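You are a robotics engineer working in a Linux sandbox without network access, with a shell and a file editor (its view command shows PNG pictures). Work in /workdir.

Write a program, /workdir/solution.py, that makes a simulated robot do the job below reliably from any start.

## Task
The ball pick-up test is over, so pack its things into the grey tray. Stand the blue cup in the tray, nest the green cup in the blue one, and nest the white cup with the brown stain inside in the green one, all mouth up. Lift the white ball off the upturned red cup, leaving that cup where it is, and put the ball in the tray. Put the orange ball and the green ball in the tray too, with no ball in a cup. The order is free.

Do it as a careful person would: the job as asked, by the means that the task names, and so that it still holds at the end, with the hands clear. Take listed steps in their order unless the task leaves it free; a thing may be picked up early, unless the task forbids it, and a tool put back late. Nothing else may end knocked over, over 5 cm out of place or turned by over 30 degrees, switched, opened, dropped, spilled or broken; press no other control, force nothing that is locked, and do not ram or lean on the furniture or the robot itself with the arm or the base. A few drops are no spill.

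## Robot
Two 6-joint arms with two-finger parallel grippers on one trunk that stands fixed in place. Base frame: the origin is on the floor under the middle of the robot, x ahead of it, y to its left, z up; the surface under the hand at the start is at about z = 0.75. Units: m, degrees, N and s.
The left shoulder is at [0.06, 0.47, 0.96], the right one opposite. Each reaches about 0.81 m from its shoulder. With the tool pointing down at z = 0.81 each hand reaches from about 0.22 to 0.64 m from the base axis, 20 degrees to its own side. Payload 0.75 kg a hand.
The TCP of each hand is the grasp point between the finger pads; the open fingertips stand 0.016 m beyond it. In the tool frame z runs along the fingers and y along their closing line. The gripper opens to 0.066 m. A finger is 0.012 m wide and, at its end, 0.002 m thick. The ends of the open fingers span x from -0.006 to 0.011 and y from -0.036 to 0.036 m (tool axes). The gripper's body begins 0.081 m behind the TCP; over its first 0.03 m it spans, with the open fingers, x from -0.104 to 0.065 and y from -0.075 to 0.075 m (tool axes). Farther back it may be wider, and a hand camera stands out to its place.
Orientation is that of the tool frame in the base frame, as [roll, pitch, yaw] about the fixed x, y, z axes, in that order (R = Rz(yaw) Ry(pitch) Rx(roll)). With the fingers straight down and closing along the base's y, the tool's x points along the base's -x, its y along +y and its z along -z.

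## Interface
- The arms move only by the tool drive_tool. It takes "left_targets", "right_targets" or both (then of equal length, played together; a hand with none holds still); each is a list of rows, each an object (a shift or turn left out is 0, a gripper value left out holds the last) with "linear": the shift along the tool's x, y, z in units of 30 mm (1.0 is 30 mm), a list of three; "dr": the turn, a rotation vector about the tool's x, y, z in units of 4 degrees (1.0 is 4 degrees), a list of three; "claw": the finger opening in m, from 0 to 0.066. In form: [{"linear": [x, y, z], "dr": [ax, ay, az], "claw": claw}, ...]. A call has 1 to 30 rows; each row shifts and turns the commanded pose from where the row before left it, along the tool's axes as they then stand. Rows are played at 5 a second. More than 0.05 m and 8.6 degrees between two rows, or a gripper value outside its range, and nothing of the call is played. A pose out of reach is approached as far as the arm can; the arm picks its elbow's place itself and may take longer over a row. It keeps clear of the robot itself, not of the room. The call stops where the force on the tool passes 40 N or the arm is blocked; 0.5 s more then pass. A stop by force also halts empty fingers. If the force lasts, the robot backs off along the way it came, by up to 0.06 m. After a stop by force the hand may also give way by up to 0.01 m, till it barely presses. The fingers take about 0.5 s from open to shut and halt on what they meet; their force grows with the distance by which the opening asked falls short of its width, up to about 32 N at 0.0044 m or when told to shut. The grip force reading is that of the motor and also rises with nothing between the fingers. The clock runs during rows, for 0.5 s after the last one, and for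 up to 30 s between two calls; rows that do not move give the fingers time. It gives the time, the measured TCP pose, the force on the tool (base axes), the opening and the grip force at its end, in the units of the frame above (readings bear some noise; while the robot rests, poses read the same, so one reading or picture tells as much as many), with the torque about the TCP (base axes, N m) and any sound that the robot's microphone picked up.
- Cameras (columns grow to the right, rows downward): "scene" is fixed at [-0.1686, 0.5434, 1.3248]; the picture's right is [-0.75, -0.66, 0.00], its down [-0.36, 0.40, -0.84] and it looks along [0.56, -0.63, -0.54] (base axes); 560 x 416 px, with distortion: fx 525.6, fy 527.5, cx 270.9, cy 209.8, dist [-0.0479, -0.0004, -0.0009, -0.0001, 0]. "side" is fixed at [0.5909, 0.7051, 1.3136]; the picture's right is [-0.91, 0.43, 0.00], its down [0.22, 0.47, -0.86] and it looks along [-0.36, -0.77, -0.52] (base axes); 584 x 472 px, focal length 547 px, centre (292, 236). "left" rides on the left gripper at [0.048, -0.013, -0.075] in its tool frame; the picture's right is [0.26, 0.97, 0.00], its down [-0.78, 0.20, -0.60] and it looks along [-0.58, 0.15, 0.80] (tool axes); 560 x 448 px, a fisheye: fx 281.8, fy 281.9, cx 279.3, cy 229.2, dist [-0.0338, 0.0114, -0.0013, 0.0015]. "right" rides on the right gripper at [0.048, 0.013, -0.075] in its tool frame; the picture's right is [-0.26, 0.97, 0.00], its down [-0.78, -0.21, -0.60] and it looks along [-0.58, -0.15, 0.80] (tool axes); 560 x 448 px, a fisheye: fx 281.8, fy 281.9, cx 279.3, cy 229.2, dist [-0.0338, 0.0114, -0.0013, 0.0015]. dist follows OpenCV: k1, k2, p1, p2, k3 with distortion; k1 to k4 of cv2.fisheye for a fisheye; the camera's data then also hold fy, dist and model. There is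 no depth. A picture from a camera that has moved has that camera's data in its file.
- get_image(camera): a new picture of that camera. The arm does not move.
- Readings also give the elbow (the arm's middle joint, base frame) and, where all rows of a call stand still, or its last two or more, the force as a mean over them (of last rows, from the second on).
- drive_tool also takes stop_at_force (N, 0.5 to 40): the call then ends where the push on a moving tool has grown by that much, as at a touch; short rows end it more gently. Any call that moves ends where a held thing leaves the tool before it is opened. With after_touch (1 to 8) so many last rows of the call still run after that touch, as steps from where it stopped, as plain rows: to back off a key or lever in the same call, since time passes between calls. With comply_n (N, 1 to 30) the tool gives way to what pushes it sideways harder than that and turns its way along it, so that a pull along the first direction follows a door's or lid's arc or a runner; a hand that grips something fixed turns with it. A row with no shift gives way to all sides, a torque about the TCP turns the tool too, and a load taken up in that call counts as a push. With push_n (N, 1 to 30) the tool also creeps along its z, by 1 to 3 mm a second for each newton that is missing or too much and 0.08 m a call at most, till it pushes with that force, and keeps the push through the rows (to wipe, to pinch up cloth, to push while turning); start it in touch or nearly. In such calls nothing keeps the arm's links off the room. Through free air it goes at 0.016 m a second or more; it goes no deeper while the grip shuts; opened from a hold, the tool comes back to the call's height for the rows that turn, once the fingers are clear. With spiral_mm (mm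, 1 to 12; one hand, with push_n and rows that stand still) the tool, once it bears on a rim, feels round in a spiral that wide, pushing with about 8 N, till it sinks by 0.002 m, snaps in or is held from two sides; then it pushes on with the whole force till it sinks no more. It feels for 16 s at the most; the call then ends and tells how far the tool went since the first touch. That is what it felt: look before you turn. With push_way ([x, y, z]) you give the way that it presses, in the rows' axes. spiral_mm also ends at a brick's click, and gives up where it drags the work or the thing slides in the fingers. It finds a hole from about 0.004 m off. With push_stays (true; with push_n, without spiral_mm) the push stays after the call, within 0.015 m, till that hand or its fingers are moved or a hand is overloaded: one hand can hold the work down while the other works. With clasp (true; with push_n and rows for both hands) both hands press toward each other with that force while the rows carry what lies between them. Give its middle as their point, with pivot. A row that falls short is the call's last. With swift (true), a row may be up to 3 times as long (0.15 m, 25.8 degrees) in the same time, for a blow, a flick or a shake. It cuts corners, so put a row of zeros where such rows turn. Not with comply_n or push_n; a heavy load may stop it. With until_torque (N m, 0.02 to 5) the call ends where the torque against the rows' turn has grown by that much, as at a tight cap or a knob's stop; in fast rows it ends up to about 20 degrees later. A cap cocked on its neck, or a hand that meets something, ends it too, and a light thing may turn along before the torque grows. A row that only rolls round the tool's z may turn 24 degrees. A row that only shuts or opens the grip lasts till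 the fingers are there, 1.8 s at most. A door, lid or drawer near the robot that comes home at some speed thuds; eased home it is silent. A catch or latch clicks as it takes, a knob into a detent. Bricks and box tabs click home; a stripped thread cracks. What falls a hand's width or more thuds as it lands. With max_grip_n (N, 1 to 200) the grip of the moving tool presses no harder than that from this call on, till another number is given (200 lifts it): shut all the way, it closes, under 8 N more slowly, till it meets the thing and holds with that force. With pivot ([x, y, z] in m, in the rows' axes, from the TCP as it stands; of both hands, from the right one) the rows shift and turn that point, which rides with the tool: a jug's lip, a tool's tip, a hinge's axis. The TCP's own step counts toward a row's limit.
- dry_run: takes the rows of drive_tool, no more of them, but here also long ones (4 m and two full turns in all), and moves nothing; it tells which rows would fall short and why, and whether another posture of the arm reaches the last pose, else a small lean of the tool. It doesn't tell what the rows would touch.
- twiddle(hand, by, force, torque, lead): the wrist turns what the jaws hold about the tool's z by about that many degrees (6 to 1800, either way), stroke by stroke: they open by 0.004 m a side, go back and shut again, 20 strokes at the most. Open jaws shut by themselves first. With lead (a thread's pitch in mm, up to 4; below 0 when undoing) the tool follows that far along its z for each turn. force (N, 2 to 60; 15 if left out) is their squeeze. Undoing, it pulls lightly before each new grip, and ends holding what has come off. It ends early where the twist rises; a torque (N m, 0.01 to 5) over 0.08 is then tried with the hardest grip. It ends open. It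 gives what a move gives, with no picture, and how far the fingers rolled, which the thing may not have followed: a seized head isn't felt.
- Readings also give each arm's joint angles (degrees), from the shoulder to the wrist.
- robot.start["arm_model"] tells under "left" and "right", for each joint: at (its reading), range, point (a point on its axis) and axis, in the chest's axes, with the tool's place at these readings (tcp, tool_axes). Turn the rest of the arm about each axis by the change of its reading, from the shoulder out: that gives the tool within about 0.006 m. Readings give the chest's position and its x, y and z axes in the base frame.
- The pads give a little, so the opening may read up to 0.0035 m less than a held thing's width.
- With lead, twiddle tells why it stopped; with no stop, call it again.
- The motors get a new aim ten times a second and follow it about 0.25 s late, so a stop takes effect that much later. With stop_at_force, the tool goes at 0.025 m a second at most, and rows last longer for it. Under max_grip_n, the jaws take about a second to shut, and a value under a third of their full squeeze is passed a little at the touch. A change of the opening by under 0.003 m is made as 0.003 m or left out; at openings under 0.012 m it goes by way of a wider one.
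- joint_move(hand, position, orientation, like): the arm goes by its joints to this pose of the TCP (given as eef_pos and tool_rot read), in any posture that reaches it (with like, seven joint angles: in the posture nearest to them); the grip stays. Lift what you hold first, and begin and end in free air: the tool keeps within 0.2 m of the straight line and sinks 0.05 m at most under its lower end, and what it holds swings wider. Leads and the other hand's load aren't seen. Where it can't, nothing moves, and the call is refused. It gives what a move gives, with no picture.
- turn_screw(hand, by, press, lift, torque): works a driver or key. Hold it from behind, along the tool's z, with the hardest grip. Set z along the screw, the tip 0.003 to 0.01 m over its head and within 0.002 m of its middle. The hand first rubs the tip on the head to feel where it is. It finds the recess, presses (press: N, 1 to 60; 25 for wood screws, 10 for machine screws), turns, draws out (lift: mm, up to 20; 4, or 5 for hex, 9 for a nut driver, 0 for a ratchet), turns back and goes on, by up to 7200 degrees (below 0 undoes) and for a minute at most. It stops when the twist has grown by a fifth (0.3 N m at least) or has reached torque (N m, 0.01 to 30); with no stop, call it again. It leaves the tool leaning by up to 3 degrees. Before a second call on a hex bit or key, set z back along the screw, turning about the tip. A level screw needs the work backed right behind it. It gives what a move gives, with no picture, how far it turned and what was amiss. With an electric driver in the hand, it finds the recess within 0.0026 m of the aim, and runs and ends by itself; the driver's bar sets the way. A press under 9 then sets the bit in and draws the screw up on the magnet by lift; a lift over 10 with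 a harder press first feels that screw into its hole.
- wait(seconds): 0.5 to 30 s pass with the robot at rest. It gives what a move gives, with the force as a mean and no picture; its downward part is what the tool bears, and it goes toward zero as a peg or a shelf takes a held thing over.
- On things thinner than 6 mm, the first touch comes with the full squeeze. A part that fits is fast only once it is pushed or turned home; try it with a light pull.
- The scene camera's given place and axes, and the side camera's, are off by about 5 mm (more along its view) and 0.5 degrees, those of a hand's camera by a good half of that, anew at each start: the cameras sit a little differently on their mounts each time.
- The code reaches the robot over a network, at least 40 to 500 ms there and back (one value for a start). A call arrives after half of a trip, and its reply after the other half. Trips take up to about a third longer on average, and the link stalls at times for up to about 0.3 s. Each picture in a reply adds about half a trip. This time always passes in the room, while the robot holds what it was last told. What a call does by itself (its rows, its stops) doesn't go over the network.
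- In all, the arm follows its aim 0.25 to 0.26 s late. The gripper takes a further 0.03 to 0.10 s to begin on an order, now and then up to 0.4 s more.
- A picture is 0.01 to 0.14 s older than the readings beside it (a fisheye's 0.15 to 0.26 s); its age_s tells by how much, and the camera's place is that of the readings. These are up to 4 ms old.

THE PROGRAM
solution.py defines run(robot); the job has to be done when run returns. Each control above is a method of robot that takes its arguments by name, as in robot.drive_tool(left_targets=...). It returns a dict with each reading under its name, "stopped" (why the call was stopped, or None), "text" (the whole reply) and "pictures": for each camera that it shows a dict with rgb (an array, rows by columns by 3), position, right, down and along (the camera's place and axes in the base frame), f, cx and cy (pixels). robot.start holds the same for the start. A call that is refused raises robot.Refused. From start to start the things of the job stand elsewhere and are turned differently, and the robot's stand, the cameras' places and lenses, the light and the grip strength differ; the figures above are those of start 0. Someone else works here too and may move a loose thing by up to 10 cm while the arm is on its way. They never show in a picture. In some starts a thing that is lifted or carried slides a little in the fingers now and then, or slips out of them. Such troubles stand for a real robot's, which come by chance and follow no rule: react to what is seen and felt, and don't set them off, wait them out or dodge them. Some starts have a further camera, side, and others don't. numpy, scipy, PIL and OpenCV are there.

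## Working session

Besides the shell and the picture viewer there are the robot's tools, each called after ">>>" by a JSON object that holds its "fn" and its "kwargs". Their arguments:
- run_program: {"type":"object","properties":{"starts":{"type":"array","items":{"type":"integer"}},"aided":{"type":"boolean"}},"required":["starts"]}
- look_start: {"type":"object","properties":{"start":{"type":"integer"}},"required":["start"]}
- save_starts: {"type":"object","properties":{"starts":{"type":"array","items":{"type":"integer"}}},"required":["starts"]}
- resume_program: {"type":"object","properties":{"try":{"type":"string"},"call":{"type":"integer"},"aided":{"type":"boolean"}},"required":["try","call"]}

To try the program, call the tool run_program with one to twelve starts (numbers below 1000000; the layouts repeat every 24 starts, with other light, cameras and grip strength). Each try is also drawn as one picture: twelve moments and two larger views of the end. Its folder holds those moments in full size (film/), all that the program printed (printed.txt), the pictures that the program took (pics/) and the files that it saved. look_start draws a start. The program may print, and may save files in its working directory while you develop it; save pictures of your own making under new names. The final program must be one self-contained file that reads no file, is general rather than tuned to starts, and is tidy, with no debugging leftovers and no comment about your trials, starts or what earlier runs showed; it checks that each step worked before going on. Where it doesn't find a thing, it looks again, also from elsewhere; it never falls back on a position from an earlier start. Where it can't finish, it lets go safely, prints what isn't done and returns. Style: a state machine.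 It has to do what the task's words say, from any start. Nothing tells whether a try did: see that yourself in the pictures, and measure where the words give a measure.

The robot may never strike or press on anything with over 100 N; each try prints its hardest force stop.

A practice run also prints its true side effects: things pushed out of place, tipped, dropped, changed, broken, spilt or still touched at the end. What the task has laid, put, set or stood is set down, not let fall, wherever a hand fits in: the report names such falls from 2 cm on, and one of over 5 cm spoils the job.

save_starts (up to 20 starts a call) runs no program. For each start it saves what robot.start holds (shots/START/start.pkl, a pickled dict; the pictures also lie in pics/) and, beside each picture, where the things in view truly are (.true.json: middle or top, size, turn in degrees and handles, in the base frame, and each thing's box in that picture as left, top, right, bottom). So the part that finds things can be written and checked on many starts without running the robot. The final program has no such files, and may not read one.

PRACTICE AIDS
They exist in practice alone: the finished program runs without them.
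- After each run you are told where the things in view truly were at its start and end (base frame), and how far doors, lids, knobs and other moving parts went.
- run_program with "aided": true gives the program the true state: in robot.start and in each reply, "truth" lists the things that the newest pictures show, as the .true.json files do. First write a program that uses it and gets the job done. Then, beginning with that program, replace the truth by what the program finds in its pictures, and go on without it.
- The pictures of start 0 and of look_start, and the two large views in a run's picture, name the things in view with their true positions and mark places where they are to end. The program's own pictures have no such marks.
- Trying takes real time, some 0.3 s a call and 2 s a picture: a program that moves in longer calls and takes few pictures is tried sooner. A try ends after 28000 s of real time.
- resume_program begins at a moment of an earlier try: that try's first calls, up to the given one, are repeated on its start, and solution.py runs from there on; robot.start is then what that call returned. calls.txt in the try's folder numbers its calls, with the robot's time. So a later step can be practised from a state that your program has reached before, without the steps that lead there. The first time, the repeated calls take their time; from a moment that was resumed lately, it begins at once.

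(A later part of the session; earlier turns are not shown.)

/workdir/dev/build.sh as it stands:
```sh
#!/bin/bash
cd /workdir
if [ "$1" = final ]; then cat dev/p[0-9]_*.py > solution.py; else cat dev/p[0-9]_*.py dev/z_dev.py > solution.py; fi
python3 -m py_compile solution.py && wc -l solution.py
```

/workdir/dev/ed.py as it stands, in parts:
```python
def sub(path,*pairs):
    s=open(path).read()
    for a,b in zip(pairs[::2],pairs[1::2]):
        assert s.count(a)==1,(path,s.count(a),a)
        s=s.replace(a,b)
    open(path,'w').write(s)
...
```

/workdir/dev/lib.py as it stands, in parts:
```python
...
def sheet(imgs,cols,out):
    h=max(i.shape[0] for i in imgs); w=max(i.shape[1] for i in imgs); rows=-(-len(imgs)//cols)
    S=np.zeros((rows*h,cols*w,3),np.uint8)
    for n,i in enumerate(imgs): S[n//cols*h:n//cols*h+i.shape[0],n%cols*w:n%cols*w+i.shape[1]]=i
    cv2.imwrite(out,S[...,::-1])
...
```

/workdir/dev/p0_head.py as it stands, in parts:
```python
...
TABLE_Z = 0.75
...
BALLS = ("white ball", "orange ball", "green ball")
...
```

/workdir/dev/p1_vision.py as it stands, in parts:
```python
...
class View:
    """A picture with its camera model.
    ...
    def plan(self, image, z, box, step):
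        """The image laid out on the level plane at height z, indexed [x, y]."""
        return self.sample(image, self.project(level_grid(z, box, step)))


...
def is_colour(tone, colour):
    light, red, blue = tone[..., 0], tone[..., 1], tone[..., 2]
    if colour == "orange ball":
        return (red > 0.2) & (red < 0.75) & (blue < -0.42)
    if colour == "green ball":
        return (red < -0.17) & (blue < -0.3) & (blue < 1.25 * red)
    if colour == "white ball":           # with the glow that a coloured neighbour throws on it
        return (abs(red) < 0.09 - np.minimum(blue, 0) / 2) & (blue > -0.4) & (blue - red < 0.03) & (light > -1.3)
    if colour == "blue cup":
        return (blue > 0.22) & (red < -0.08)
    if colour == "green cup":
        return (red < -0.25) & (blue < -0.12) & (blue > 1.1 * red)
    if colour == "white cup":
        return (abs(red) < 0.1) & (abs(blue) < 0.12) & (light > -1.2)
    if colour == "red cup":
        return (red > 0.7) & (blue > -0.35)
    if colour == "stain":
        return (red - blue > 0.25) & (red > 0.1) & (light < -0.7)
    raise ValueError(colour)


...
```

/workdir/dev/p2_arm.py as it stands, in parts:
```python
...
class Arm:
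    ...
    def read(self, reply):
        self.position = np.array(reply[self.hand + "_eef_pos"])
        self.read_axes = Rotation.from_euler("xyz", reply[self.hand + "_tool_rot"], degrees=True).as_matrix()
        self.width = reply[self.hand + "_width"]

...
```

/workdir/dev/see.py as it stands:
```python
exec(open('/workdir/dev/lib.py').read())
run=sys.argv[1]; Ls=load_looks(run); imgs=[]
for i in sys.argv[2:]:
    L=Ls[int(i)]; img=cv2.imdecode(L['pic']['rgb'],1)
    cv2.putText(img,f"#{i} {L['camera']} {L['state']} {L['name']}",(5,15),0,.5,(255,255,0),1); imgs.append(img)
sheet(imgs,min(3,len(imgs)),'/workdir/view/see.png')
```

```bash
cd /workdir && export OMP_NUM_THREADS=1 && cat > dev/t_colour2.py <<'E'
exec(open('/workdir/dev/lib.py').read())
R=pickle.load(open('/tmp/C.pkl','rb'))
for n in BALLS:
    T=np.vstack([x[6] for x in R if x[2]==n and x[4]>.7]); print(n)
    for lo,hi in ((-3,-1.5),(-1.5,-1),(-1,-.6),(-.6,-.3),(-.3,-.15),(-.15,-.05),(-.05,.05),(.05,.5)):
        t=T[(T[:,0]>=lo)&(T[:,0]<hi)]
        if len(t)>5: print('  light %.2f..%.2f n%d'%(lo,hi,len(t)),'red',np.percentile(t[:,1],[.5,5,50,95,99.5]),'blue',np.percentile(t[:,2],[.5,5,50,95,99.5]),'pass %.2f'%is_colour(t,n).mean())
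E
python3 dev/t_colour2.py
```

```text
white ball
  light -1.50..-1.00 n34 red [-0.18 -0.1  -0.01  0.35  0.36] blue [-0.44 -0.32 -0.15 -0.05  0.01] pass 0.79
  light -1.00..-0.60 n333 red [-0.24 -0.09  0.02  0.15  0.32] blue [-0.47 -0.29 -0.13 -0.07 -0.02] pass 0.95
  light -0.60..-0.30 n1190 red [-0.08 -0.03  0.02  0.09  0.18] blue [-0.31 -0.18 -0.11 -0.05 -0.02] pass 0.99
  light -0.30..-0.15 n1376 red [-0.08 -0.02  0.01  0.05  0.1 ] blue [-0.54 -0.13 -0.09 -0.06 -0.03] pass 0.99
  light -0.15..-0.05 n1296 red [-0.03 -0.02  0.    0.03  0.05] blue [-0.13 -0.1  -0.08 -0.05 -0.04] pass 1.00
  light -0.05..0.05 n1871 red [-0.03 -0.02 -0.    0.02  0.04] blue [-0.1  -0.09 -0.06 -0.04 -0.02] pass 1.00
  light 0.05..0.50 n6650 red [-0.05 -0.03 -0.01 -0.    0.01] blue [-0.08 -0.06 -0.03 -0.01  0.02] pass 0.98
orange ball
  light -3.00..-1.50 n33 red [0.32 0.37 0.54 0.63 0.65] blue [-1.36 -1.28 -1.02 -0.71 -0.7 ] pass 1.00
  light -1.50..-1.00 n743 red [0.26 0.52 0.6  0.64 0.68] blue [-1.39 -1.32 -1.09 -0.85 -0.74] pass 0.99
  light -1.00..-0.60 n3867 red [0.4  0.43 0.51 0.58 0.62] blue [-1.45 -1.38 -1.24 -1.09 -0.96] pass 1.00
  light -0.60..-0.30 n3826 red [0.29 0.33 0.39 0.47 0.5 ] blue [-1.41 -1.32 -1.14 -0.85 -0.73] pass 1.00
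  light -0.30..-0.15 n1143 red [0.1  0.25 0.32 0.37 0.41] blue [-1.16 -1.04 -0.8  -0.59 -0.4 ] pass 0.98
  light -0.15..-0.05 n291 red [0.09 0.16 0.29 0.32 0.34] blue [-0.94 -0.83 -0.65 -0.41 -0.35] pass 0.86
  light -0.05..0.05 n96 red [0.03 0.04 0.24 0.29 0.3 ] blue [-0.72 -0.68 -0.54 -0.33 -0.17] pass 0.65
  light 0.05..0.50 n15 red [-0.02 -0.02  0.21  0.26  0.26] blue [-0.54 -0.54 -0.41 -0.01  0.01] pass 0.47
green ball
  light -1.50..-1.00 n338 red [-0.51 -0.49 -0.44 -0.28 -0.05] blue [-0.95 -0.89 -0.8  -0.71 -0.26] pass 0.97
  light -1.00..-0.60 n2485 red [-0.5  -0.47 -0.42 -0.36 -0.25] blue [-0.9  -0.86 -0.81 -0.76 -0.73] pass 1.00
  light -0.60..-0.30 n3985 red [-0.45 -0.42 -0.38 -0.33 -0.3 ] blue [-0.83 -0.8  -0.72 -0.62 -0.57] pass 1.00
  light -0.30..-0.15 n2642 red [-0.41 -0.37 -0.33 -0.29 -0.27] blue [-0.75 -0.7  -0.63 -0.53 -0.49] pass 1.00
  light -0.15..-0.05 n941 red [-0.38 -0.34 -0.31 -0.27 -0.21] blue [-0.68 -0.64 -0.57 -0.48 -0.37] pass 1.00
  light -0.05..0.05 n219 red [-0.33 -0.32 -0.29 -0.24 -0.21] blue [-0.63 -0.59 -0.53 -0.46 -0.37] pass 1.00
  light 0.05..0.50 n58 red [-0.31 -0.31 -0.27 -0.15 -0.14] blue [-0.57 -0.55 -0.48 -0.33 -0.32] pass 0.88
```

```bash
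cd /workdir && export OMP_NUM_THREADS=1 && cat dev/ed.py && python3 - <<'E'
exec(open('dev/ed.py').read())
sub('p1_vision.py','''    if colour == "orange ball":
        return (red > 0.2) & (red < 0.75) & (blue < -0.42)
    if colour == "green ball":
        return (red < -0.17) & (blue < -0.3) & (blue < 1.25 * red)
''','''    depth = np.clip(0.55 - 1.1 * light, 0.55, 1)        # colours pale in bright light
    if colour == "orange ball":
        return (red > 0.2 * depth) & (red < 0.75) & (blue < -0.42 * depth)
    if colour == "green ball":
        return (red < -0.17 * depth) & (blue < -0.3 * depth) & (blue < 1.25 * red)
''')
E
python3 dev/t_colour.py '00[6-9]*' '01*' && python3 - <<'E'
import pickle
R=pickle.load(open('/tmp/C.pkl','rb'))
for x in sorted(R,key=lambda x:x[4])[:24]: print(x[0],x[1],x[2],'support %.2f share %.2f'%x[4:6])
E
```

```text
def sub(path,*pairs):
    s=open(path).read()
    for a,b in zip(pairs[::2],pairs[1::2]):
        assert s.count(a)==1,(path,s.count(a),a)
        s=s.replace(a,b)
    open(path,'w').write(s)
def between(path,a,b,new):
    s=open(path).read(); i=s.index(a); j=s.index(b,i) if b else len(s); open(path,'w').write(s[:i]+new+s[j:])
white ball 268
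    012_start1063 55 bench 5.31 support 0.95 share 0.60
    006_start0 17 bench 5.12 support 0.70 share 0.71
    013_start2016 19 bench 5.37 support 1.00 share 0.71
    007_start3 24 bench 5.26 support 0.98 share 0.77
    013_start555557 36 bench 5.33 support 0.97 share 0.77
    013_start777003 24 bench 5.33 support 0.93 share 0.77
    011_start1039 88 bench 5.13 support 0.98 share 0.81
    010_start1022 32 bench 5.25 support 0.82 share 0.83
orange ball 209
    012_start1063 54 bench 5.31 support 0.75 share 0.54
    013_start555557 29 bench 5.33 support 0.82 share 0.73
    012_start1063 53 bench 5.31 support 1.00 share 0.75
    012_start1063 41 bench 5.31 support 0.97 share 0.81
    008_start17 46 bench 5.29 support 0.75 share 0.83
    008_start4 38 bench 5.37 support 0.92 share 0.83
    013_start90124 15 bench 5.22 support 0.93 share 0.87
    012_start1050 55 bench 5.11 support 0.78 share 0.90
green ball 223
    012_start1063 54 bench 5.31 support 0.95 share 0.85
    013_start555557 38 bench 5.33 support 0.92 share 0.92
    013_start777003 41 bench 5.22 support 0.90 share 0.92
    012_start1058 38 bench 5.28 support 0.90 share 0.94
    009_start1018 36 bench 5.24 support 0.98 share 0.96
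    012_start1058 36 bench 5.18 support 0.88 share 0.98
    013_start777003 42 bench 5.22 support 0.93 share 0.98
    006_start0 31 bench 5.12 support 1.00 share 1.00
006_start0 17 white ball support 0.70 share 0.71
007_start0 33 white ball support 0.73 share 0.88
008_start17 46 orange ball support 0.75 share 0.83
012_start1063 54 orange ball support 0.75 share 0.54
007_start2 42 white ball support 0.78 share 0.90
012_start1050 55 orange ball support 0.78 share 0.90
010_start1027 45 orange ball support 0.80 share 0.92
012_start1058 24 white ball support 0.80 share 1.00
007_start2 43 white ball support 0.82 share 0.92
008_start12 41 orange ball support 0.82 share 0.92
008_start6 35 orange ball support 0.82 share 0.92
010_start1022 32 white ball support 0.82 share 0.83
011_start1032 56 orange ball support 0.82 share 0.92
013_start555557 29 orange ball support 0.82 share 0.73
010_start1030 47 white ball support 0.83 share 0.94
012_start1050 53 white ball support 0.83 share 0.94
011_start1037 65 white ball support 0.85 share 0.98
013_start2016 24 white ball support 0.85 share 0.96
013_start311042 29 white ball support 0.85 share 1.00
013_start555557 29 white ball support 0.85 share 0.85
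009_start1019 39 orange ball support 0.87 share 0.94
007_start2 71 white ball support 0.88 share 1.00
007_start3 3 white ball support 0.88 share 1.00
009_start1013 35 white ball support 0.88 share 1.00Traceback (most recent call last):
  File "<stdin>", line 2, in <module>
  File "<string>", line 2, in sub
FileNotFoundError: [Errno 2] No such file or directory: 'p1_vision.py'
```

```bash
cd /workdir && export OMP_NUM_THREADS=1 && python3 - <<'E'
exec(open('dev/ed.py').read())
sub('dev/p1_vision.py','''    if colour == "orange ball":
        return (red > 0.2) & (red < 0.75) & (blue < -0.42)
    if colour == "green ball":
        return (red < -0.17) & (blue < -0.3) & (blue < 1.25 * red)
''','''    depth = np.clip(0.55 - 1.1 * light, 0.55, 1)        # colours pale in bright light
    if colour == "orange ball":
        return (red > 0.2 * depth) & (red < 0.75) & (blue < -0.42 * depth)
    if colour == "green ball":
        return (red < -0.17 * depth) & (blue < -0.3 * depth) & (blue < 1.25 * red)
''')
E
python3 dev/t_colour.py '00[6-9]*' '01*' >/dev/null && python3 - <<'E'
import pickle
R=pickle.load(open('/tmp/C.pkl','rb'))
for x in sorted(R,key=lambda x:x[4])[:18]: print(x[0],x[1],x[2],'support %.2f share %.2f'%x[4:6])
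E
cat dev/crops.py
```

```text
006_start0 17 white ball support 0.70 share 0.71
007_start0 33 white ball support 0.73 share 0.88
008_start17 46 orange ball support 0.75 share 0.83
012_start1063 54 orange ball support 0.75 share 0.62
012_start1063 55 orange ball support 0.77 share 0.58
007_start2 42 white ball support 0.78 share 0.90
012_start1050 55 orange ball support 0.78 share 0.90
010_start1027 45 orange ball support 0.80 share 0.92
012_start1058 24 white ball support 0.80 share 1.00
007_start2 43 white ball support 0.82 share 0.92
008_start12 41 orange ball support 0.82 share 0.92
008_start4 37 orange ball support 0.82 share 0.90
008_start6 35 orange ball support 0.82 share 0.92
010_start1022 32 white ball support 0.82 share 0.83
011_start1032 56 orange ball support 0.82 share 0.92
010_start1030 47 white ball support 0.83 share 0.94
012_start1050 53 white ball support 0.83 share 0.94
012_start1063 52 orange ball support 0.83 share 0.92
"""crops.py run:index:thing ... -> enlarged crops about the thing, rgb and tint."""
exec(open('/workdir/dev/lib.py').read())
imgs=[]; cache={}
for a in sys.argv[1:]:
    run,i,n=a.split(':'); n=n.replace('_',' '); cache.setdefault(run,load_looks(run)); L=cache[run][int(i)]; j,pic=restore(L); v=j.look()
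    c=np.array(named_truth(L['truth'])[n]['centre']); p=v.project(c); r=int(v.pixels_per_m(c)*(.12 if n=='tray' else .055))
    def crop(im): return cv2.resize(cv2.getRectSubPix(im,(2*r,2*r),(float(p[0]),float(p[1]))),(280,280),interpolation=cv2.INTER_CUBIC)
    t=np.clip(np.nan_to_num(tray_tint(v.tone))*500+128,0,255).astype(np.uint8)
    im=np.vstack([crop(pic['rgb']),crop(np.dstack([t]*3))]); cv2.putText(im,a[3:],(3,12),0,.4,(255,255,0),1); imgs.append(im)
sheet(imgs,min(6,len(imgs)),'/workdir/view/see.png')
```

```bash
cd /workdir && export OMP_NUM_THREADS=1 && python3 dev/crops.py 008_start17:46:orange_ball 012_start1063:54:orange_ball 012_start1063:55:orange_ball 012_start1050:55:orange_ball 008_start12:41:orange_ball 008_start4:37:orange_ball
```

```text
(no output)
```

View /workdir/view/see.png

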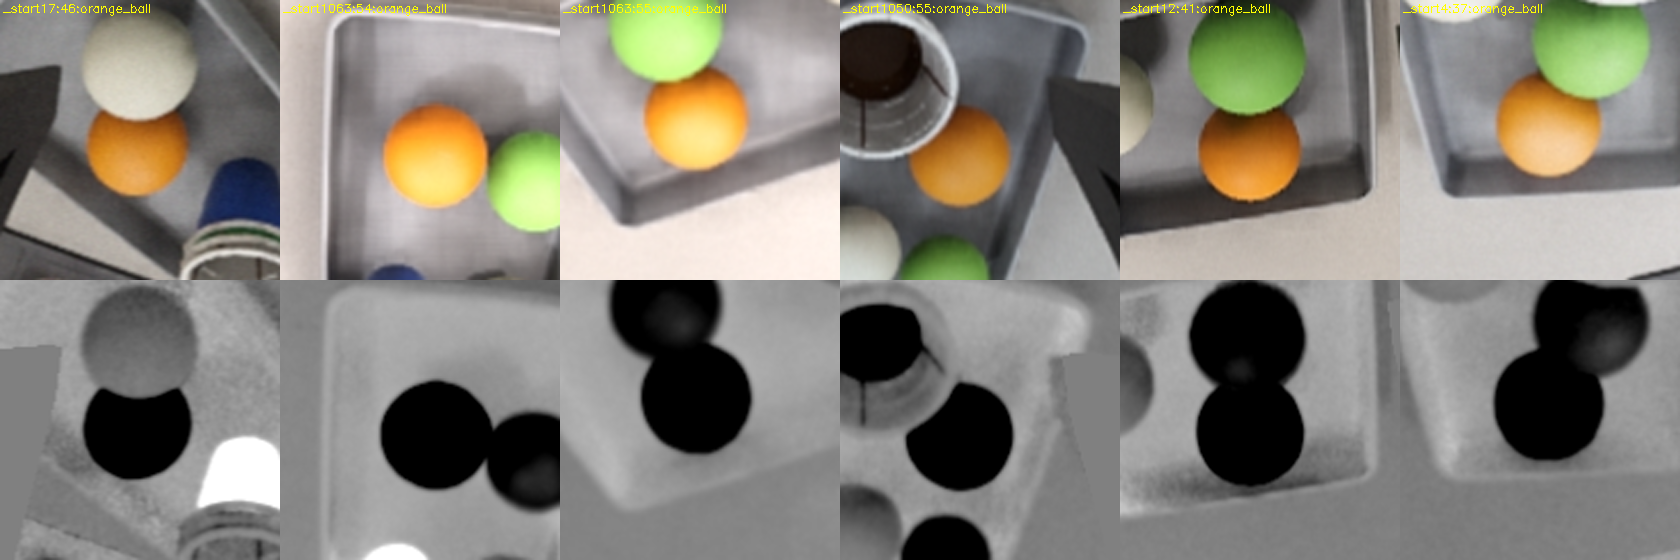

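```bash
cd /workdir && export OMP_NUM_THREADS=1 && python3 - <<'E'
exec(open('dev/ed.py').read())
sub('dev/p1_vision.py','''    depth = np.clip(0.55 - 1.1 * light, 0.55, 1)        # colours pale in bright light
    if colour == "orange ball":
        return (red > 0.2 * depth) & (red < 0.75) & (blue < -0.42 * depth)
    if colour == "green ball":
        return (red < -0.17 * depth) & (blue < -0.3 * depth) & (blue < 1.25 * red)
''','''    glare = np.clip((light + 0.4) / 0.3, 0, 1)          # it makes colours pale, and orange yellow
    if colour == "orange ball":
        return (red > 0.2 - 0.24 * glare) & (red < 0.75) & (blue < 0.17 * glare - 0.42)
    if colour == "green ball":
        return (red < 0.08 * glare - 0.17) & (blue < 0.1 * glare - 0.3) & (blue < 1.25 * red)
''')
E
python3 dev/t_colour.py '00[6-9]*' '01*' | awk '/ball/{c=0} c++<4' && python3 dev/t_looks.py '00[7-9]*' '011*' '012*' | tail -32
```

```text
white ball 268
    012_start1063 55 bench 5.31 support 0.95 share 0.60
    006_start0 17 bench 5.12 support 0.70 share 0.71
    013_start2016 19 bench 5.37 support 1.00 share 0.71
orange ball 213
    008_start17 46 bench 5.29 support 0.75 share 0.83
    008_start4 37 bench 5.37 support 0.82 share 0.90
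    012_start1050 55 bench 5.11 support 0.78 share 0.90
green ball 223
    013_start555557 38 bench 5.33 support 0.92 share 0.92
    013_start777003 41 bench 5.22 support 0.90 share 0.92
    012_start1058 38 bench 5.28 support 0.90 share 0.94
011_start1039 51 carry green cup MISS vis0.82 
011_start1039 51 carry tray MISS vis0.41 
011_start1039 63 carry tray MISS vis0.55 
011_start1039 65 carry tray MISS vis0.50 
011_start1039 67 carry white cup MISS vis0.72 
011_start1039 67 carry tray MISS vis0.49 
011_start1039 77 approach white ball FALSE vis0.00 [  20. -188.  -19.] s0.89/0.67
011_start1039 77 approach tray FALSE vis0.44 [12. 36. -1.] s0.76/0.35
011_start1039 95 carry tray MISS vis0.41 
011_start1039 99 choose tray MISS vis0.96 
011_start1039 100 choose tray MISS vis0.96 
011_start1043 3 recover blue cup MISS vis1.00 
011_start1043 15 recover green cup MISS vis1.00 
012_start1050 7 approach green cup MISS vis1.00 
012_start1050 14 check tray FALSE vis0.88 [23. 21. -7.] s0.95/0.71
012_start1050 18 carry white ball MISS vis0.75 
012_start1058 0 approach white ball FALSE vis0.00 [-331.  173.  -27.] s0.88/0.73
012_start1063 0 approach blue cup MISS vis1.00 
012_start1063 31 carry tray MISS vis0.41 
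012_start1063 39 carry white cup MISS vis0.75 
012_start1063 39 carry white ball MISS vis1.00 
012_start1063 53 inspect white ball MISS vis0.78 
012_start1063 54 inspect white cup MISS vis1.00 
012_start1063 54 inspect white ball MISS vis1.00 
tray        ok 465 miss 10 false 8  |xy| p50 6 p95 16  |z| p50 2 p95 7  support p5 0.85
blue cup    ok 91 miss 4 false 0  |xy| p50 3 p95 13  |z| p50 1 p95 4  support p5 1.00
green cup   ok 122 miss 21 false 0  |xy| p50 5 p95 13  |z| p50 1 p95 6  support p5 1.00
white cup   ok 280 miss 25 false 0  |xy| p50 6 p95 13  |z| p50 2 p95 7  support p5 0.97
white ball  ok 336 miss 4 false 9  |xy| p50 7 p95 20  |z| p50 2 p95 7  support p5 0.97
orange ball ok 176 miss 0 false 0  |xy| p50 6 p95 16  |z| p50 2 p95 5  support p5 1.00
green ball  ok 163 miss 0 false 0  |xy| p50 6 p95 17  |z| p50 1 p95 7  support p5 0.93
cpu 1.13
```

>>> {"fn": "save_starts", "kwargs": {"starts": [3000,3001,3002,3003,3004,3005,3006,3007,3008,3009,3010,3011,3012,3013,3014,3015,3016,3017,3018,3019]}}

```text
shots/3000: start.pkl, pics/000_scene.true.json, pics/000_right.true.json, pics/000_left.true.json, pics/000_side.true.json
shots/3001: start.pkl, pics/000_scene.true.json, pics/000_right.true.json, pics/000_left.true.json, pics/000_side.true.json
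shots/3002: start.pkl, pics/000_scene.true.json, pics/000_right.true.json, pics/000_left.true.json, pics/000_side.true.json
shots/3003: start.pkl, pics/000_scene.true.json, pics/000_right.true.json, pics/000_left.true.json, pics/000_side.true.json
shots/3004: start.pkl, pics/000_scene.true.json, pics/000_right.true.json, pics/000_left.true.json, pics/000_side.true.json
shots/3005: start.pkl, pics/000_scene.true.json, pics/000_right.true.json, pics/000_left.true.json, pics/000_side.true.json
shots/3006: start.pkl, pics/000_scene.true.json, pics/000_right.true.json, pics/000_left.true.json, pics/000_side.true.json
shots/3007: start.pkl, pics/000_scene.true.json, pics/000_right.true.json, pics/000_left.true.json, pics/000_side.true.json
shots/3008: start.pkl, pics/000_scene.true.json, pics/000_right.true.json, pics/000_left.true.json, pics/000_side.true.json
shots/3009: start.pkl, pics/000_scene.true.json, pics/000_right.true.json, pics/000_left.true.json, pics/000_side.true.json
shots/3010: start.pkl, pics/000_scene.true.json, pics/000_right.true.json, pics/000_left.true.json, pics/000_side.true.json
shots/3011: start.pkl, pics/000_scene.true.json, pics/000_right.true.json, pics/000_left.true.json, pics/000_side.true.json
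shots/3012: start.pkl, pics/000_scene.true.json, pics/000_right.true.json, pics/000_left.true.json, pics/000_side.true.json
shots/3013: start.pkl, pics/000_scene.true.json, pics/000_right.true.json, pics/000_left.true.json, pics/000_side.true.json
shots/3014: start.pkl, pics/000_scene.true.json, pics/000_right.true.json, pics/000_left.true.json, pics/000_side.true.json
shots/3015: start.pkl, pics/000_scene.true.json, pics/000_right.true.json, pics/000_left.true.json, pics/000_side.true.json
shots/3016: start.pkl, pics/000_scene.true.json, pics/000_right.true.json, pics/000_left.true.json, pics/000_side.true.json
shots/3017: start.pkl, pics/000_scene.true.json, pics/000_right.true.json, pics/000_left.true.json, pics/000_side.true.json
shots/3018: start.pkl, pics/000_scene.true.json, pics/000_right.true.json, pics/000_left.true.json, pics/000_side.true.json
shots/3019: start.pkl, pics/000_scene.true.json, pics/000_right.true.json, pics/000_left.true.json, pics/000_side.true.json
```

```bash
cd /workdir && export OMP_NUM_THREADS=1 && python3 dev/see.py 012_start1063 0 39 54; grep -n -A8 "picture #0 \|picture #54 " runs/012_start1063/log.txt | cut -c1-150;  grep -n -B3 -A4 "picture #7 " runs/012_start1050/log.txt | cut -c1-150
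```

```text
17:  10.9 c4     picture #0 left
18-  10.9 c4       seen nothing
19-  10.9 c4   CHOOSE blue cup left  (0.477 0.274 0.797 y8 l5) []
20-  10.9 c4   SEARCH blue cup left  (0.477 0.274 0.797 y8 l5) 
21-  13.1 c5     move left (0.423 0.270 0.900 y4 l5) err [1.0 0.4 -0.5] ways +--+ w66.0 F10
22-  16.4 c6     move left (0.390 0.570 1.030 y17 l0) err [1.2 0.4 -3.2] ways ++-+ w66.0 F13
23-  16.4 c7     picture #1 scene
24-  16.4 c7       seen tray [367.1 -35.3 750.0] s0.93/0.93 tilt0.0 off[1.1 -2.3 -0.0]
25-  16.4 c7       seen white cup [241.5 111.4 793.7] s1.00/1.00 tilt0.0 unnamed off[1.5 -1.6 0.5]
--
352: 373.4 c190   picture #54 right
353- 373.4 c190     seen tray [359.0 -24.8 752.4] s0.93/0.51 tilt0.7 off[-7.0 8.2 2.4]
354- 373.4 c190     seen green ball [332.2 -52.5 777.8] s0.95/0.95 off[-6.8 4.5 3.8]
355- 383.5 c191   move right (0.269 -0.019 0.925 y-4 l0) err [-0.4 0.2 0.3] ways ++-+ w65.8 F20
356- 383.5 c192   picture #55 right
357- 383.5 c192     seen tray [358.5 -29.9 747.0] s0.92/0.60 tilt2.4 off[-7.5 3.1 -3.0]
358- 383.5 c192     seen white cup [372.2 24.2 811.8] s1.00/0.65 tilt1.3 off[-8.8 1.2 1.6]
359- 383.5 c192     seen green ball [331.7 -55.9 768.8] s0.98/0.98 off[-7.3 1.1 -5.2]
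360- 383.5 c192     seen white ball [320.1 17.3 776.1] s0.95/0.95 off[-9.9 2.3 2.1]
58-  56.1 c25  APPROACH green cup left relay (0.440 0.213 0.797 y-44 l0) 
59-  60.5 c26    move left (0.405 0.253 0.900 y-49 l0) err [1.4 1.5 5.0] ways -+-- w66.0 F14
60-  62.1 c27    move left (0.405 0.253 0.879 y-49 l0) err [0.5 -1.9 0.5] ways -++- w66.0 F7
61:  62.1 c28    picture #7 left
62-  62.1 c28      seen nothing
63-  62.1 c28  CHOOSE green cup left relay (0.440 0.213 0.797 y-44 l0) ['blue cup']
64-  62.1 c28  SEARCH green cup left relay (0.440 0.213 0.797 y-44 l0) 
65-  65.9 c29    move left (0.406 0.251 0.900 y-49 l0) err [0.7 -0.3 -2.0] ways +--+ w66.0 F9
```

View /workdir/view/see.png

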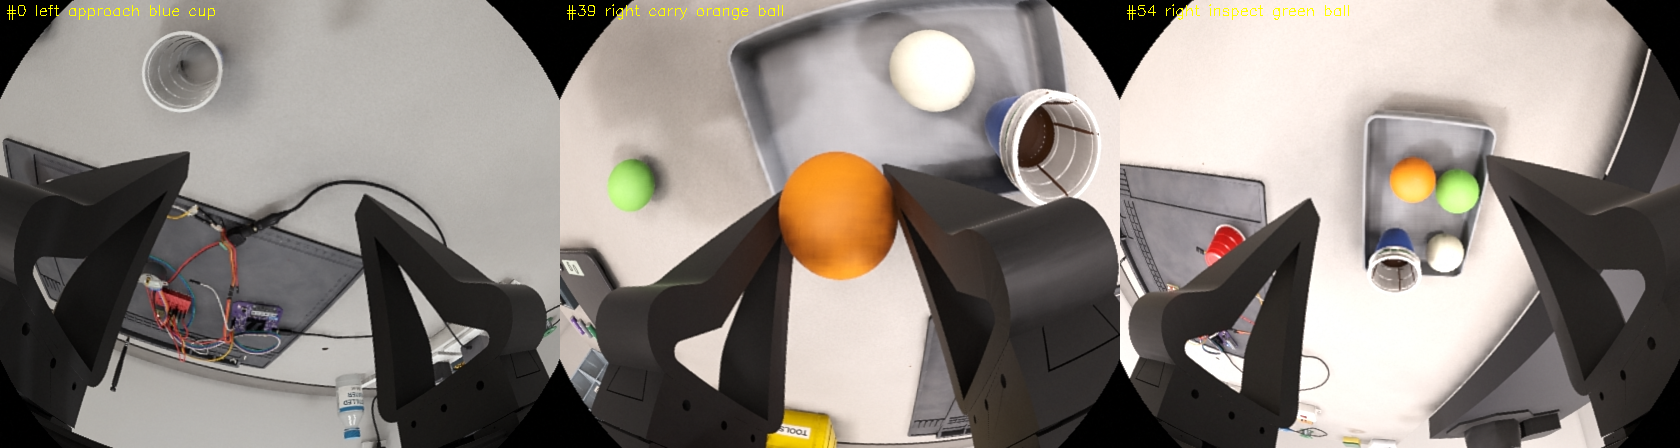

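```bash
cd /workdir && export OMP_NUM_THREADS=1 && cat > dev/t_light.py <<'E'
exec(open('/workdir/dev/lib.py').read())
import os
rows=[]
def stats(name,cam,pic,rgb):
    pic=dict(pic); pic['rgb']=rgb; v=View(pic)
    P=v.plan(np.asarray(rgb,np.float32),TABLE_Z,(0.22,0.46,-.5,.5),.005).reshape(-1,3); P=P[np.isfinite(P[:,0])]; P=P[P.mean(1)>np.median(P.mean(1))]
    g=cv2.cvtColor(np.asarray(rgb),cv2.COLOR_RGB2GRAY).astype(np.float32)
    hp=g-cv2.GaussianBlur(g,(0,0),1.5); m=(g>.75*np.median(P))
    rows.append((name,cam,np.median(P),np.percentile(P.max(1),95),v.bench_tone[1],v.bench_tone[2],1.48*np.median(abs(hp[m]))/np.median(P)*100,np.percentile(abs(hp),99.5)/np.median(P)*100))
for d in sorted(glob.glob('/workdir/shots/*')):
    S=pickle.load(open(d+'/start.pkl','rb'))
    for cam,pic in S['pictures'].items(): stats(os.path.basename(d),cam,pic,pic['rgb'])
for cams in (('left','right'),('scene','side')):
    R=[r for r in rows if r[1] in cams]; print(cams,len(R))
    for k,n in enumerate(('median','max95','red','blue','grain','sharp'),2):
        R.sort(key=lambda r:r[k]); f=lambda r:'%s/%s %.2f'%(r[0],r[1][:2],r[k])
        print('  %-6s'%n,', '.join(map(f,R[:3])),' .. %.2f .. '%R[len(R)//2][k],', '.join(map(f,R[-3:])))
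print(sum(r[1]=='side' for r in rows),sum(r[1]=='scene' for r in rows))
E
python3 dev/t_light.py
```

```text
('left', 'right') 120
  median 21/ri 126.19, 1/ri 136.06, 33/ri 136.90  .. 177.39 ..  29/le 210.96, 24/ri 214.00, 28/ri 224.19
  max95  21/ri 145.32, 33/ri 147.11, 3016/le 153.47  .. 194.50 ..  10/ri 237.95, 28/ri 238.67, 24/ri 243.74
  red    31/le -0.06, 17/ri -0.03, 3004/ri -0.03  .. 0.03 ..  32/le 0.10, 1/ri 0.11, 3005/le 0.16
  blue   3005/le -0.11, 26/ri -0.09, 10/ri -0.08  .. -0.03 ..  11/ri 0.02, 6/le 0.03, 31/le 0.04
  grain  29/le 0.39, 3009/ri 0.42, 28/le 0.44  .. 0.84 ..  26/ri 1.41, 3007/ri 1.44, 3004/ri 1.49
  sharp  29/le 11.10, 20/ri 11.97, 37/ri 12.18  .. 20.38 ..  3011/ri 31.80, 24/le 32.22, 3006/le 33.18
('scene', 'side') 120
  median 21/si 129.46, 1/si 135.01, 21/sc 136.00  .. 169.17 ..  3001/sc 198.06, 29/si 209.16, 3001/si 224.11
  max95  21/si 138.66, 1/si 151.06, 38/si 151.48  .. 187.60 ..  3017/si 237.44, 29/si 238.91, 3001/si 248.36
  red    30/sc -0.06, 3014/sc -0.04, 11/si -0.03  .. 0.03 ..  15/si 0.11, 13/sc 0.14, 3017/si 0.36
  blue   3017/si -0.21, 37/si -0.10, 3011/sc -0.08  .. -0.03 ..  3014/sc 0.03, 34/si 0.03, 30/sc 0.05
  grain  3018/sc 0.55, 3008/sc 0.59, 7/sc 0.60  .. 1.01 ..  9/si 1.70, 25/si 1.73, 36/si 1.75
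  sharp  3/sc 15.43, 3015/sc 15.73, 38/sc 16.44  .. 27.44 ..  3018/si 47.39, 33/si 49.41, 9/si 50.10
60 60
```

```bash
cd /workdir && export OMP_NUM_THREADS=1 && dev/build.sh && python3 - <<'E'
exec(open('/workdir/dev/lib.py').read())
imgs=[]
for s,c in ((3017,'side'),(3001,'side'),(3005,'left')):
    S=pickle.load(open(f'shots/{s}/start.pkl','rb')); imgs.append(np.asarray(S['pictures'][c]['rgb']))
sheet(imgs,3,'view/see.png')
E
```

```text
1649 solution.py
```

View /workdir/view/see.png

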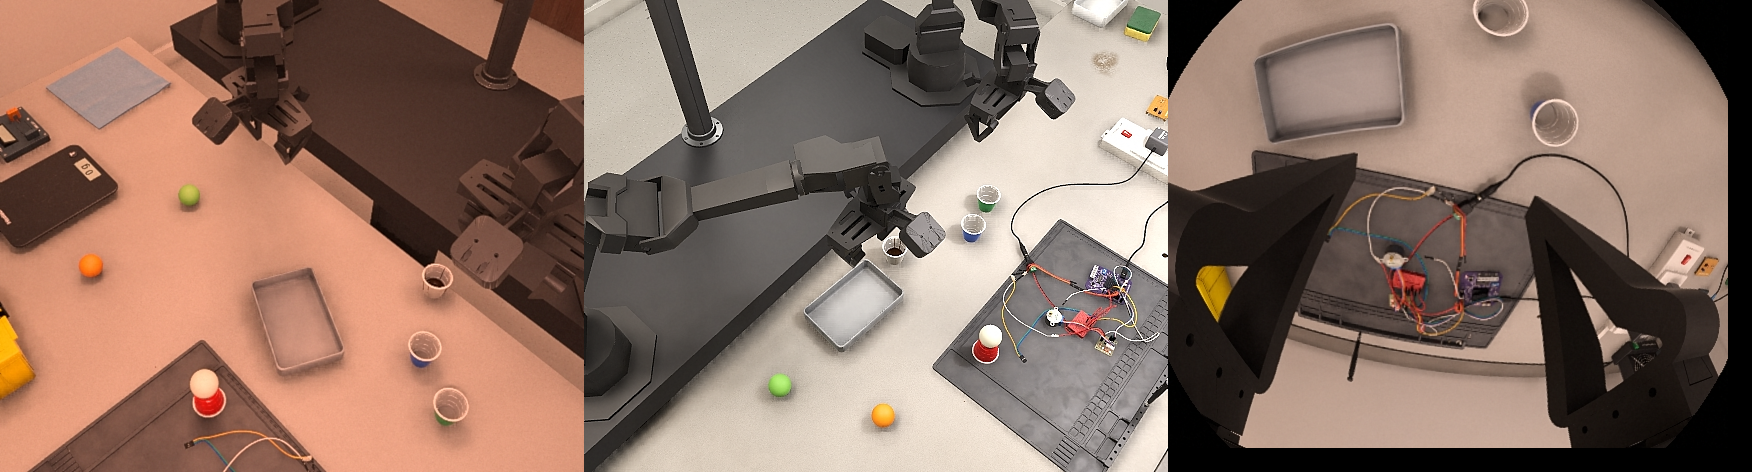

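>>> {"fn": "save_starts", "kwargs": {"starts": [3020,3021,3022,3023,3024,3025,3026,3027,3028,3029,3030,3031,3032,3033,3034,3035,3036,3037,3038,3039]}}

```text
shots/3020: start.pkl, pics/000_scene.true.json, pics/000_right.true.json, pics/000_left.true.json, pics/000_side.true.json
shots/3021: start.pkl, pics/000_scene.true.json, pics/000_right.true.json, pics/000_left.true.json, pics/000_side.true.json
shots/3022: start.pkl, pics/000_scene.true.json, pics/000_right.true.json, pics/000_left.true.json, pics/000_side.true.json
shots/3023: start.pkl, pics/000_scene.true.json, pics/000_right.true.json, pics/000_left.true.json, pics/000_side.true.json
shots/3024: start.pkl, pics/000_scene.true.json, pics/000_right.true.json, pics/000_left.true.json, pics/000_side.true.json
shots/3025: start.pkl, pics/000_scene.true.json, pics/000_right.true.json, pics/000_left.true.json, pics/000_side.true.json
shots/3026: start.pkl, pics/000_scene.true.json, pics/000_right.true.json, pics/000_left.true.json, pics/000_side.true.json
shots/3027: start.pkl, pics/000_scene.true.json, pics/000_right.true.json, pics/000_left.true.json, pics/000_side.true.json
shots/3028: start.pkl, pics/000_scene.true.json, pics/000_right.true.json, pics/000_left.true.json, pics/000_side.true.json
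shots/3029: start.pkl, pics/000_scene.true.json, pics/000_right.true.json, pics/000_left.true.json, pics/000_side.true.json
shots/3030: start.pkl, pics/000_scene.true.json, pics/000_right.true.json, pics/000_left.true.json, pics/000_side.true.json
shots/3031: start.pkl, pics/000_scene.true.json, pics/000_right.true.json, pics/000_left.true.json, pics/000_side.true.json
shots/3032: start.pkl, pics/000_scene.true.json, pics/000_right.true.json, pics/000_left.true.json, pics/000_side.true.json
shots/3033: start.pkl, pics/000_scene.true.json, pics/000_right.true.json, pics/000_left.true.json, pics/000_side.true.json
shots/3034: start.pkl, pics/000_scene.true.json, pics/000_right.true.json, pics/000_left.true.json, pics/000_side.true.json
shots/3035: start.pkl, pics/000_scene.true.json, pics/000_right.true.json, pics/000_left.true.json, pics/000_side.true.json
shots/3036: start.pkl, pics/000_scene.true.json, pics/000_right.true.json, pics/000_left.true.json, pics/000_side.true.json
shots/3037: start.pkl, pics/000_scene.true.json, pics/000_right.true.json, pics/000_left.true.json, pics/000_side.true.json
shots/3038: start.pkl, pics/000_scene.true.json, pics/000_right.true.json, pics/000_left.true.json, pics/000_side.true.json
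shots/3039: start.pkl, pics/000_scene.true.json, pics/000_right.true.json, pics/000_left.true.json, pics/000_side.true.json
```

>>> {"fn": "save_starts", "kwargs": {"starts": [3040,3041,3042,3043,3044,3045,3046,3047,3048,3049,3050,3051,3052,3053,3054,3055,3056,3057,3058,3059]}}

```text
shots/3040: start.pkl, pics/000_scene.true.json, pics/000_right.true.json, pics/000_left.true.json, pics/000_side.true.json
shots/3041: start.pkl, pics/000_scene.true.json, pics/000_right.true.json, pics/000_left.true.json, pics/000_side.true.json
shots/3042: start.pkl, pics/000_scene.true.json, pics/000_right.true.json, pics/000_left.true.json, pics/000_side.true.json
shots/3043: start.pkl, pics/000_scene.true.json, pics/000_right.true.json, pics/000_left.true.json, pics/000_side.true.json
shots/3044: start.pkl, pics/000_scene.true.json, pics/000_right.true.json, pics/000_left.true.json, pics/000_side.true.json
shots/3045: start.pkl, pics/000_scene.true.json, pics/000_right.true.json, pics/000_left.true.json, pics/000_side.true.json
shots/3046: start.pkl, pics/000_scene.true.json, pics/000_right.true.json, pics/000_left.true.json, pics/000_side.true.json
shots/3047: start.pkl, pics/000_scene.true.json, pics/000_right.true.json, pics/000_left.true.json, pics/000_side.true.json
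shots/3048: start.pkl, pics/000_scene.true.json, pics/000_right.true.json, pics/000_left.true.json, pics/000_side.true.json
shots/3049: start.pkl, pics/000_scene.true.json, pics/000_right.true.json, pics/000_left.true.json, pics/000_side.true.json
shots/3050: start.pkl, pics/000_scene.true.json, pics/000_right.true.json, pics/000_left.true.json, pics/000_side.true.json
shots/3051: start.pkl, pics/000_scene.true.json, pics/000_right.true.json, pics/000_left.true.json, pics/000_side.true.json
shots/3052: start.pkl, pics/000_scene.true.json, pics/000_right.true.json, pics/000_left.true.json, pics/000_side.true.json
shots/3053: start.pkl, pics/000_scene.true.json, pics/000_right.true.json, pics/000_left.true.json, pics/000_side.true.json
shots/3054: start.pkl, pics/000_scene.true.json, pics/000_right.true.json, pics/000_left.true.json, pics/000_side.true.json
shots/3055: start.pkl, pics/000_scene.true.json, pics/000_right.true.json, pics/000_left.true.json, pics/000_side.true.json
shots/3056: start.pkl, pics/000_scene.true.json, pics/000_right.true.json, pics/000_left.true.json, pics/000_side.true.json
shots/3057: start.pkl, pics/000_scene.true.json, pics/000_right.true.json, pics/000_left.true.json, pics/000_side.true.json
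shots/3058: start.pkl, pics/000_scene.true.json, pics/000_right.true.json, pics/000_left.true.json, pics/000_side.true.json
shots/3059: start.pkl, pics/000_scene.true.json, pics/000_right.true.json, pics/000_left.true.json, pics/000_side.true.json
```

>>> {"fn": "save_starts", "kwargs": {"starts": [3060,3061,3062,3063,3064,3065,3066,3067,3068,3069,3070,3071,3072,3073,3074,3075,3076,3077,3078,3079]}}

```text
shots/3060: start.pkl, pics/000_scene.true.json, pics/000_right.true.json, pics/000_left.true.json, pics/000_side.true.json
shots/3061: start.pkl, pics/000_scene.true.json, pics/000_right.true.json, pics/000_left.true.json, pics/000_side.true.json
shots/3062: start.pkl, pics/000_scene.true.json, pics/000_right.true.json, pics/000_left.true.json, pics/000_side.true.json
shots/3063: start.pkl, pics/000_scene.true.json, pics/000_right.true.json, pics/000_left.true.json, pics/000_side.true.json
shots/3064: start.pkl, pics/000_scene.true.json, pics/000_right.true.json, pics/000_left.true.json, pics/000_side.true.json
shots/3065: start.pkl, pics/000_scene.true.json, pics/000_right.true.json, pics/000_left.true.json, pics/000_side.true.json
shots/3066: start.pkl, pics/000_scene.true.json, pics/000_right.true.json, pics/000_left.true.json, pics/000_side.true.json
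shots/3067: start.pkl, pics/000_scene.true.json, pics/000_right.true.json, pics/000_left.true.json, pics/000_side.true.json
shots/3068: start.pkl, pics/000_scene.true.json, pics/000_right.true.json, pics/000_left.true.json, pics/000_side.true.json
shots/3069: start.pkl, pics/000_scene.true.json, pics/000_right.true.json, pics/000_left.true.json, pics/000_side.true.json
shots/3070: start.pkl, pics/000_scene.true.json, pics/000_right.true.json, pics/000_left.true.json, pics/000_side.true.json
shots/3071: start.pkl, pics/000_scene.true.json, pics/000_right.true.json, pics/000_left.true.json, pics/000_side.true.json
shots/3072: start.pkl, pics/000_scene.true.json, pics/000_right.true.json, pics/000_left.true.json, pics/000_side.true.json
shots/3073: start.pkl, pics/000_scene.true.json, pics/000_right.true.json, pics/000_left.true.json, pics/000_side.true.json
shots/3074: start.pkl, pics/000_scene.true.json, pics/000_right.true.json, pics/000_left.true.json, pics/000_side.true.json
shots/3075: start.pkl, pics/000_scene.true.json, pics/000_right.true.json, pics/000_left.true.json, pics/000_side.true.json
shots/3076: start.pkl, pics/000_scene.true.json, pics/000_right.true.json, pics/000_left.true.json, pics/000_side.true.json
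shots/3077: start.pkl, pics/000_scene.true.json, pics/000_right.true.json, pics/000_left.true.json, pics/000_side.true.json
shots/3078: start.pkl, pics/000_scene.true.json, pics/000_right.true.json, pics/000_left.true.json, pics/000_side.true.json
shots/3079: start.pkl, pics/000_scene.true.json, pics/000_right.true.json, pics/000_left.true.json, pics/000_side.true.json
```

>>> {"fn": "save_starts", "kwargs": {"starts": [3080,3081,3082,3083,3084,3085,3086,3087,3088,3089,3090,3091,3092,3093,3094,3095,3096,3097,3098,3099]}}

```text
shots/3080: start.pkl, pics/000_scene.true.json, pics/000_right.true.json, pics/000_left.true.json, pics/000_side.true.json
shots/3081: start.pkl, pics/000_scene.true.json, pics/000_right.true.json, pics/000_left.true.json, pics/000_side.true.json
shots/3082: start.pkl, pics/000_scene.true.json, pics/000_right.true.json, pics/000_left.true.json, pics/000_side.true.json
shots/3083: start.pkl, pics/000_scene.true.json, pics/000_right.true.json, pics/000_left.true.json, pics/000_side.true.json
shots/3084: start.pkl, pics/000_scene.true.json, pics/000_right.true.json, pics/000_left.true.json, pics/000_side.true.json
shots/3085: start.pkl, pics/000_scene.true.json, pics/000_right.true.json, pics/000_left.true.json, pics/000_side.true.json
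shots/3086: start.pkl, pics/000_scene.true.json, pics/000_right.true.json, pics/000_left.true.json, pics/000_side.true.json
shots/3087: start.pkl, pics/000_scene.true.json, pics/000_right.true.json, pics/000_left.true.json, pics/000_side.true.json
shots/3088: start.pkl, pics/000_scene.true.json, pics/000_right.true.json, pics/000_left.true.json, pics/000_side.true.json
shots/3089: start.pkl, pics/000_scene.true.json, pics/000_right.true.json, pics/000_left.true.json, pics/000_side.true.json
shots/3090: start.pkl, pics/000_scene.true.json, pics/000_right.true.json, pics/000_left.true.json, pics/000_side.true.json
shots/3091: start.pkl, pics/000_scene.true.json, pics/000_right.true.json, pics/000_left.true.json, pics/000_side.true.json
shots/3092: start.pkl, pics/000_scene.true.json, pics/000_right.true.json, pics/000_left.true.json, pics/000_side.true.json
shots/3093: start.pkl, pics/000_scene.true.json, pics/000_right.true.json, pics/000_left.true.json, pics/000_side.true.json
shots/3094: start.pkl, pics/000_scene.true.json, pics/000_right.true.json, pics/000_left.true.json, pics/000_side.true.json
shots/3095: start.pkl, pics/000_scene.true.json, pics/000_right.true.json, pics/000_left.true.json, pics/000_side.true.json
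shots/3096: start.pkl, pics/000_scene.true.json, pics/000_right.true.json, pics/000_left.true.json, pics/000_side.true.json
shots/3097: start.pkl, pics/000_scene.true.json, pics/000_right.true.json, pics/000_left.true.json, pics/000_side.true.json
shots/3098: start.pkl, pics/000_scene.true.json, pics/000_right.true.json, pics/000_left.true.json, pics/000_side.true.json
shots/3099: start.pkl, pics/000_scene.true.json, pics/000_right.true.json, pics/000_left.true.json, pics/000_side.true.json
```

```bash
cd /workdir && export OMP_NUM_THREADS=1 && sed -i 's/R\[:3\]/R[:4]/; s/R\[-3:\]/R[-4:]/' dev/t_light.py && python3 dev/t_light.py
```

```text
('left', 'right') 280
  median 3021/ri 119.28, 21/ri 126.19, 3027/le 126.61, 3073/ri 130.83  .. 175.98 ..  3075/le 215.38, 3071/le 218.00, 3063/ri 220.72, 28/ri 224.19
  max95  3021/ri 131.29, 3027/le 137.36, 21/ri 145.32, 33/ri 147.11  .. 193.72 ..  10/ri 237.95, 28/ri 238.67, 24/ri 243.74, 3063/ri 254.96
  red    3090/ri -0.12, 3057/le -0.09, 3047/ri -0.06, 31/le -0.06  .. 0.04 ..  32/le 0.10, 1/ri 0.11, 3080/ri 0.11, 3005/le 0.16
  blue   3005/le -0.11, 3068/ri -0.10, 3041/ri -0.09, 3046/ri -0.09  .. -0.03 ..  6/le 0.03, 31/le 0.04, 3089/ri 0.05, 3090/ri 0.06
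  grain  29/le 0.39, 3071/le 0.42, 3009/ri 0.42, 3037/ri 0.44  .. 0.85 ..  3004/ri 1.49, 3052/le 1.49, 3064/ri 1.52, 3027/le 1.61
  sharp  29/le 11.10, 3094/ri 11.64, 3056/ri 11.72, 3059/ri 11.78  .. 20.54 ..  24/le 32.22, 3040/le 32.71, 3061/le 33.02, 3006/le 33.18
('scene', 'side') 280
  median 3053/si 103.33, 3021/sc 107.35, 3041/si 115.48, 3070/sc 126.13  .. 169.61 ..  3090/sc 215.52, 3001/si 224.11, 3063/sc 226.51, 3062/si 230.19
  max95  3053/si 118.71, 3021/sc 128.04, 3041/si 129.28, 21/si 138.66  .. 186.87 ..  29/si 238.91, 3063/sc 247.50, 3001/si 248.36, 3062/si 252.62
  red    30/sc -0.06, 3096/si -0.04, 3014/sc -0.04, 11/si -0.03  .. 0.04 ..  3044/sc 0.12, 3027/sc 0.12, 13/sc 0.14, 3017/si 0.36
  blue   3017/si -0.21, 37/si -0.10, 3041/si -0.10, 3073/si -0.10  .. -0.03 ..  3014/sc 0.03, 34/si 0.03, 3035/sc 0.04, 30/sc 0.05
  grain  3018/sc 0.55, 3086/sc 0.56, 3037/sc 0.57, 3046/sc 0.58  .. 1.02 ..  3027/si 1.88, 3066/sc 1.97, 3030/si 1.97, 3021/sc 2.28
  sharp  3094/sc 15.10, 3053/sc 15.20, 3/sc 15.43, 3015/sc 15.73  .. 27.49 ..  3018/si 47.39, 33/si 49.41, 9/si 50.10, 3073/si 52.49
140 140
```

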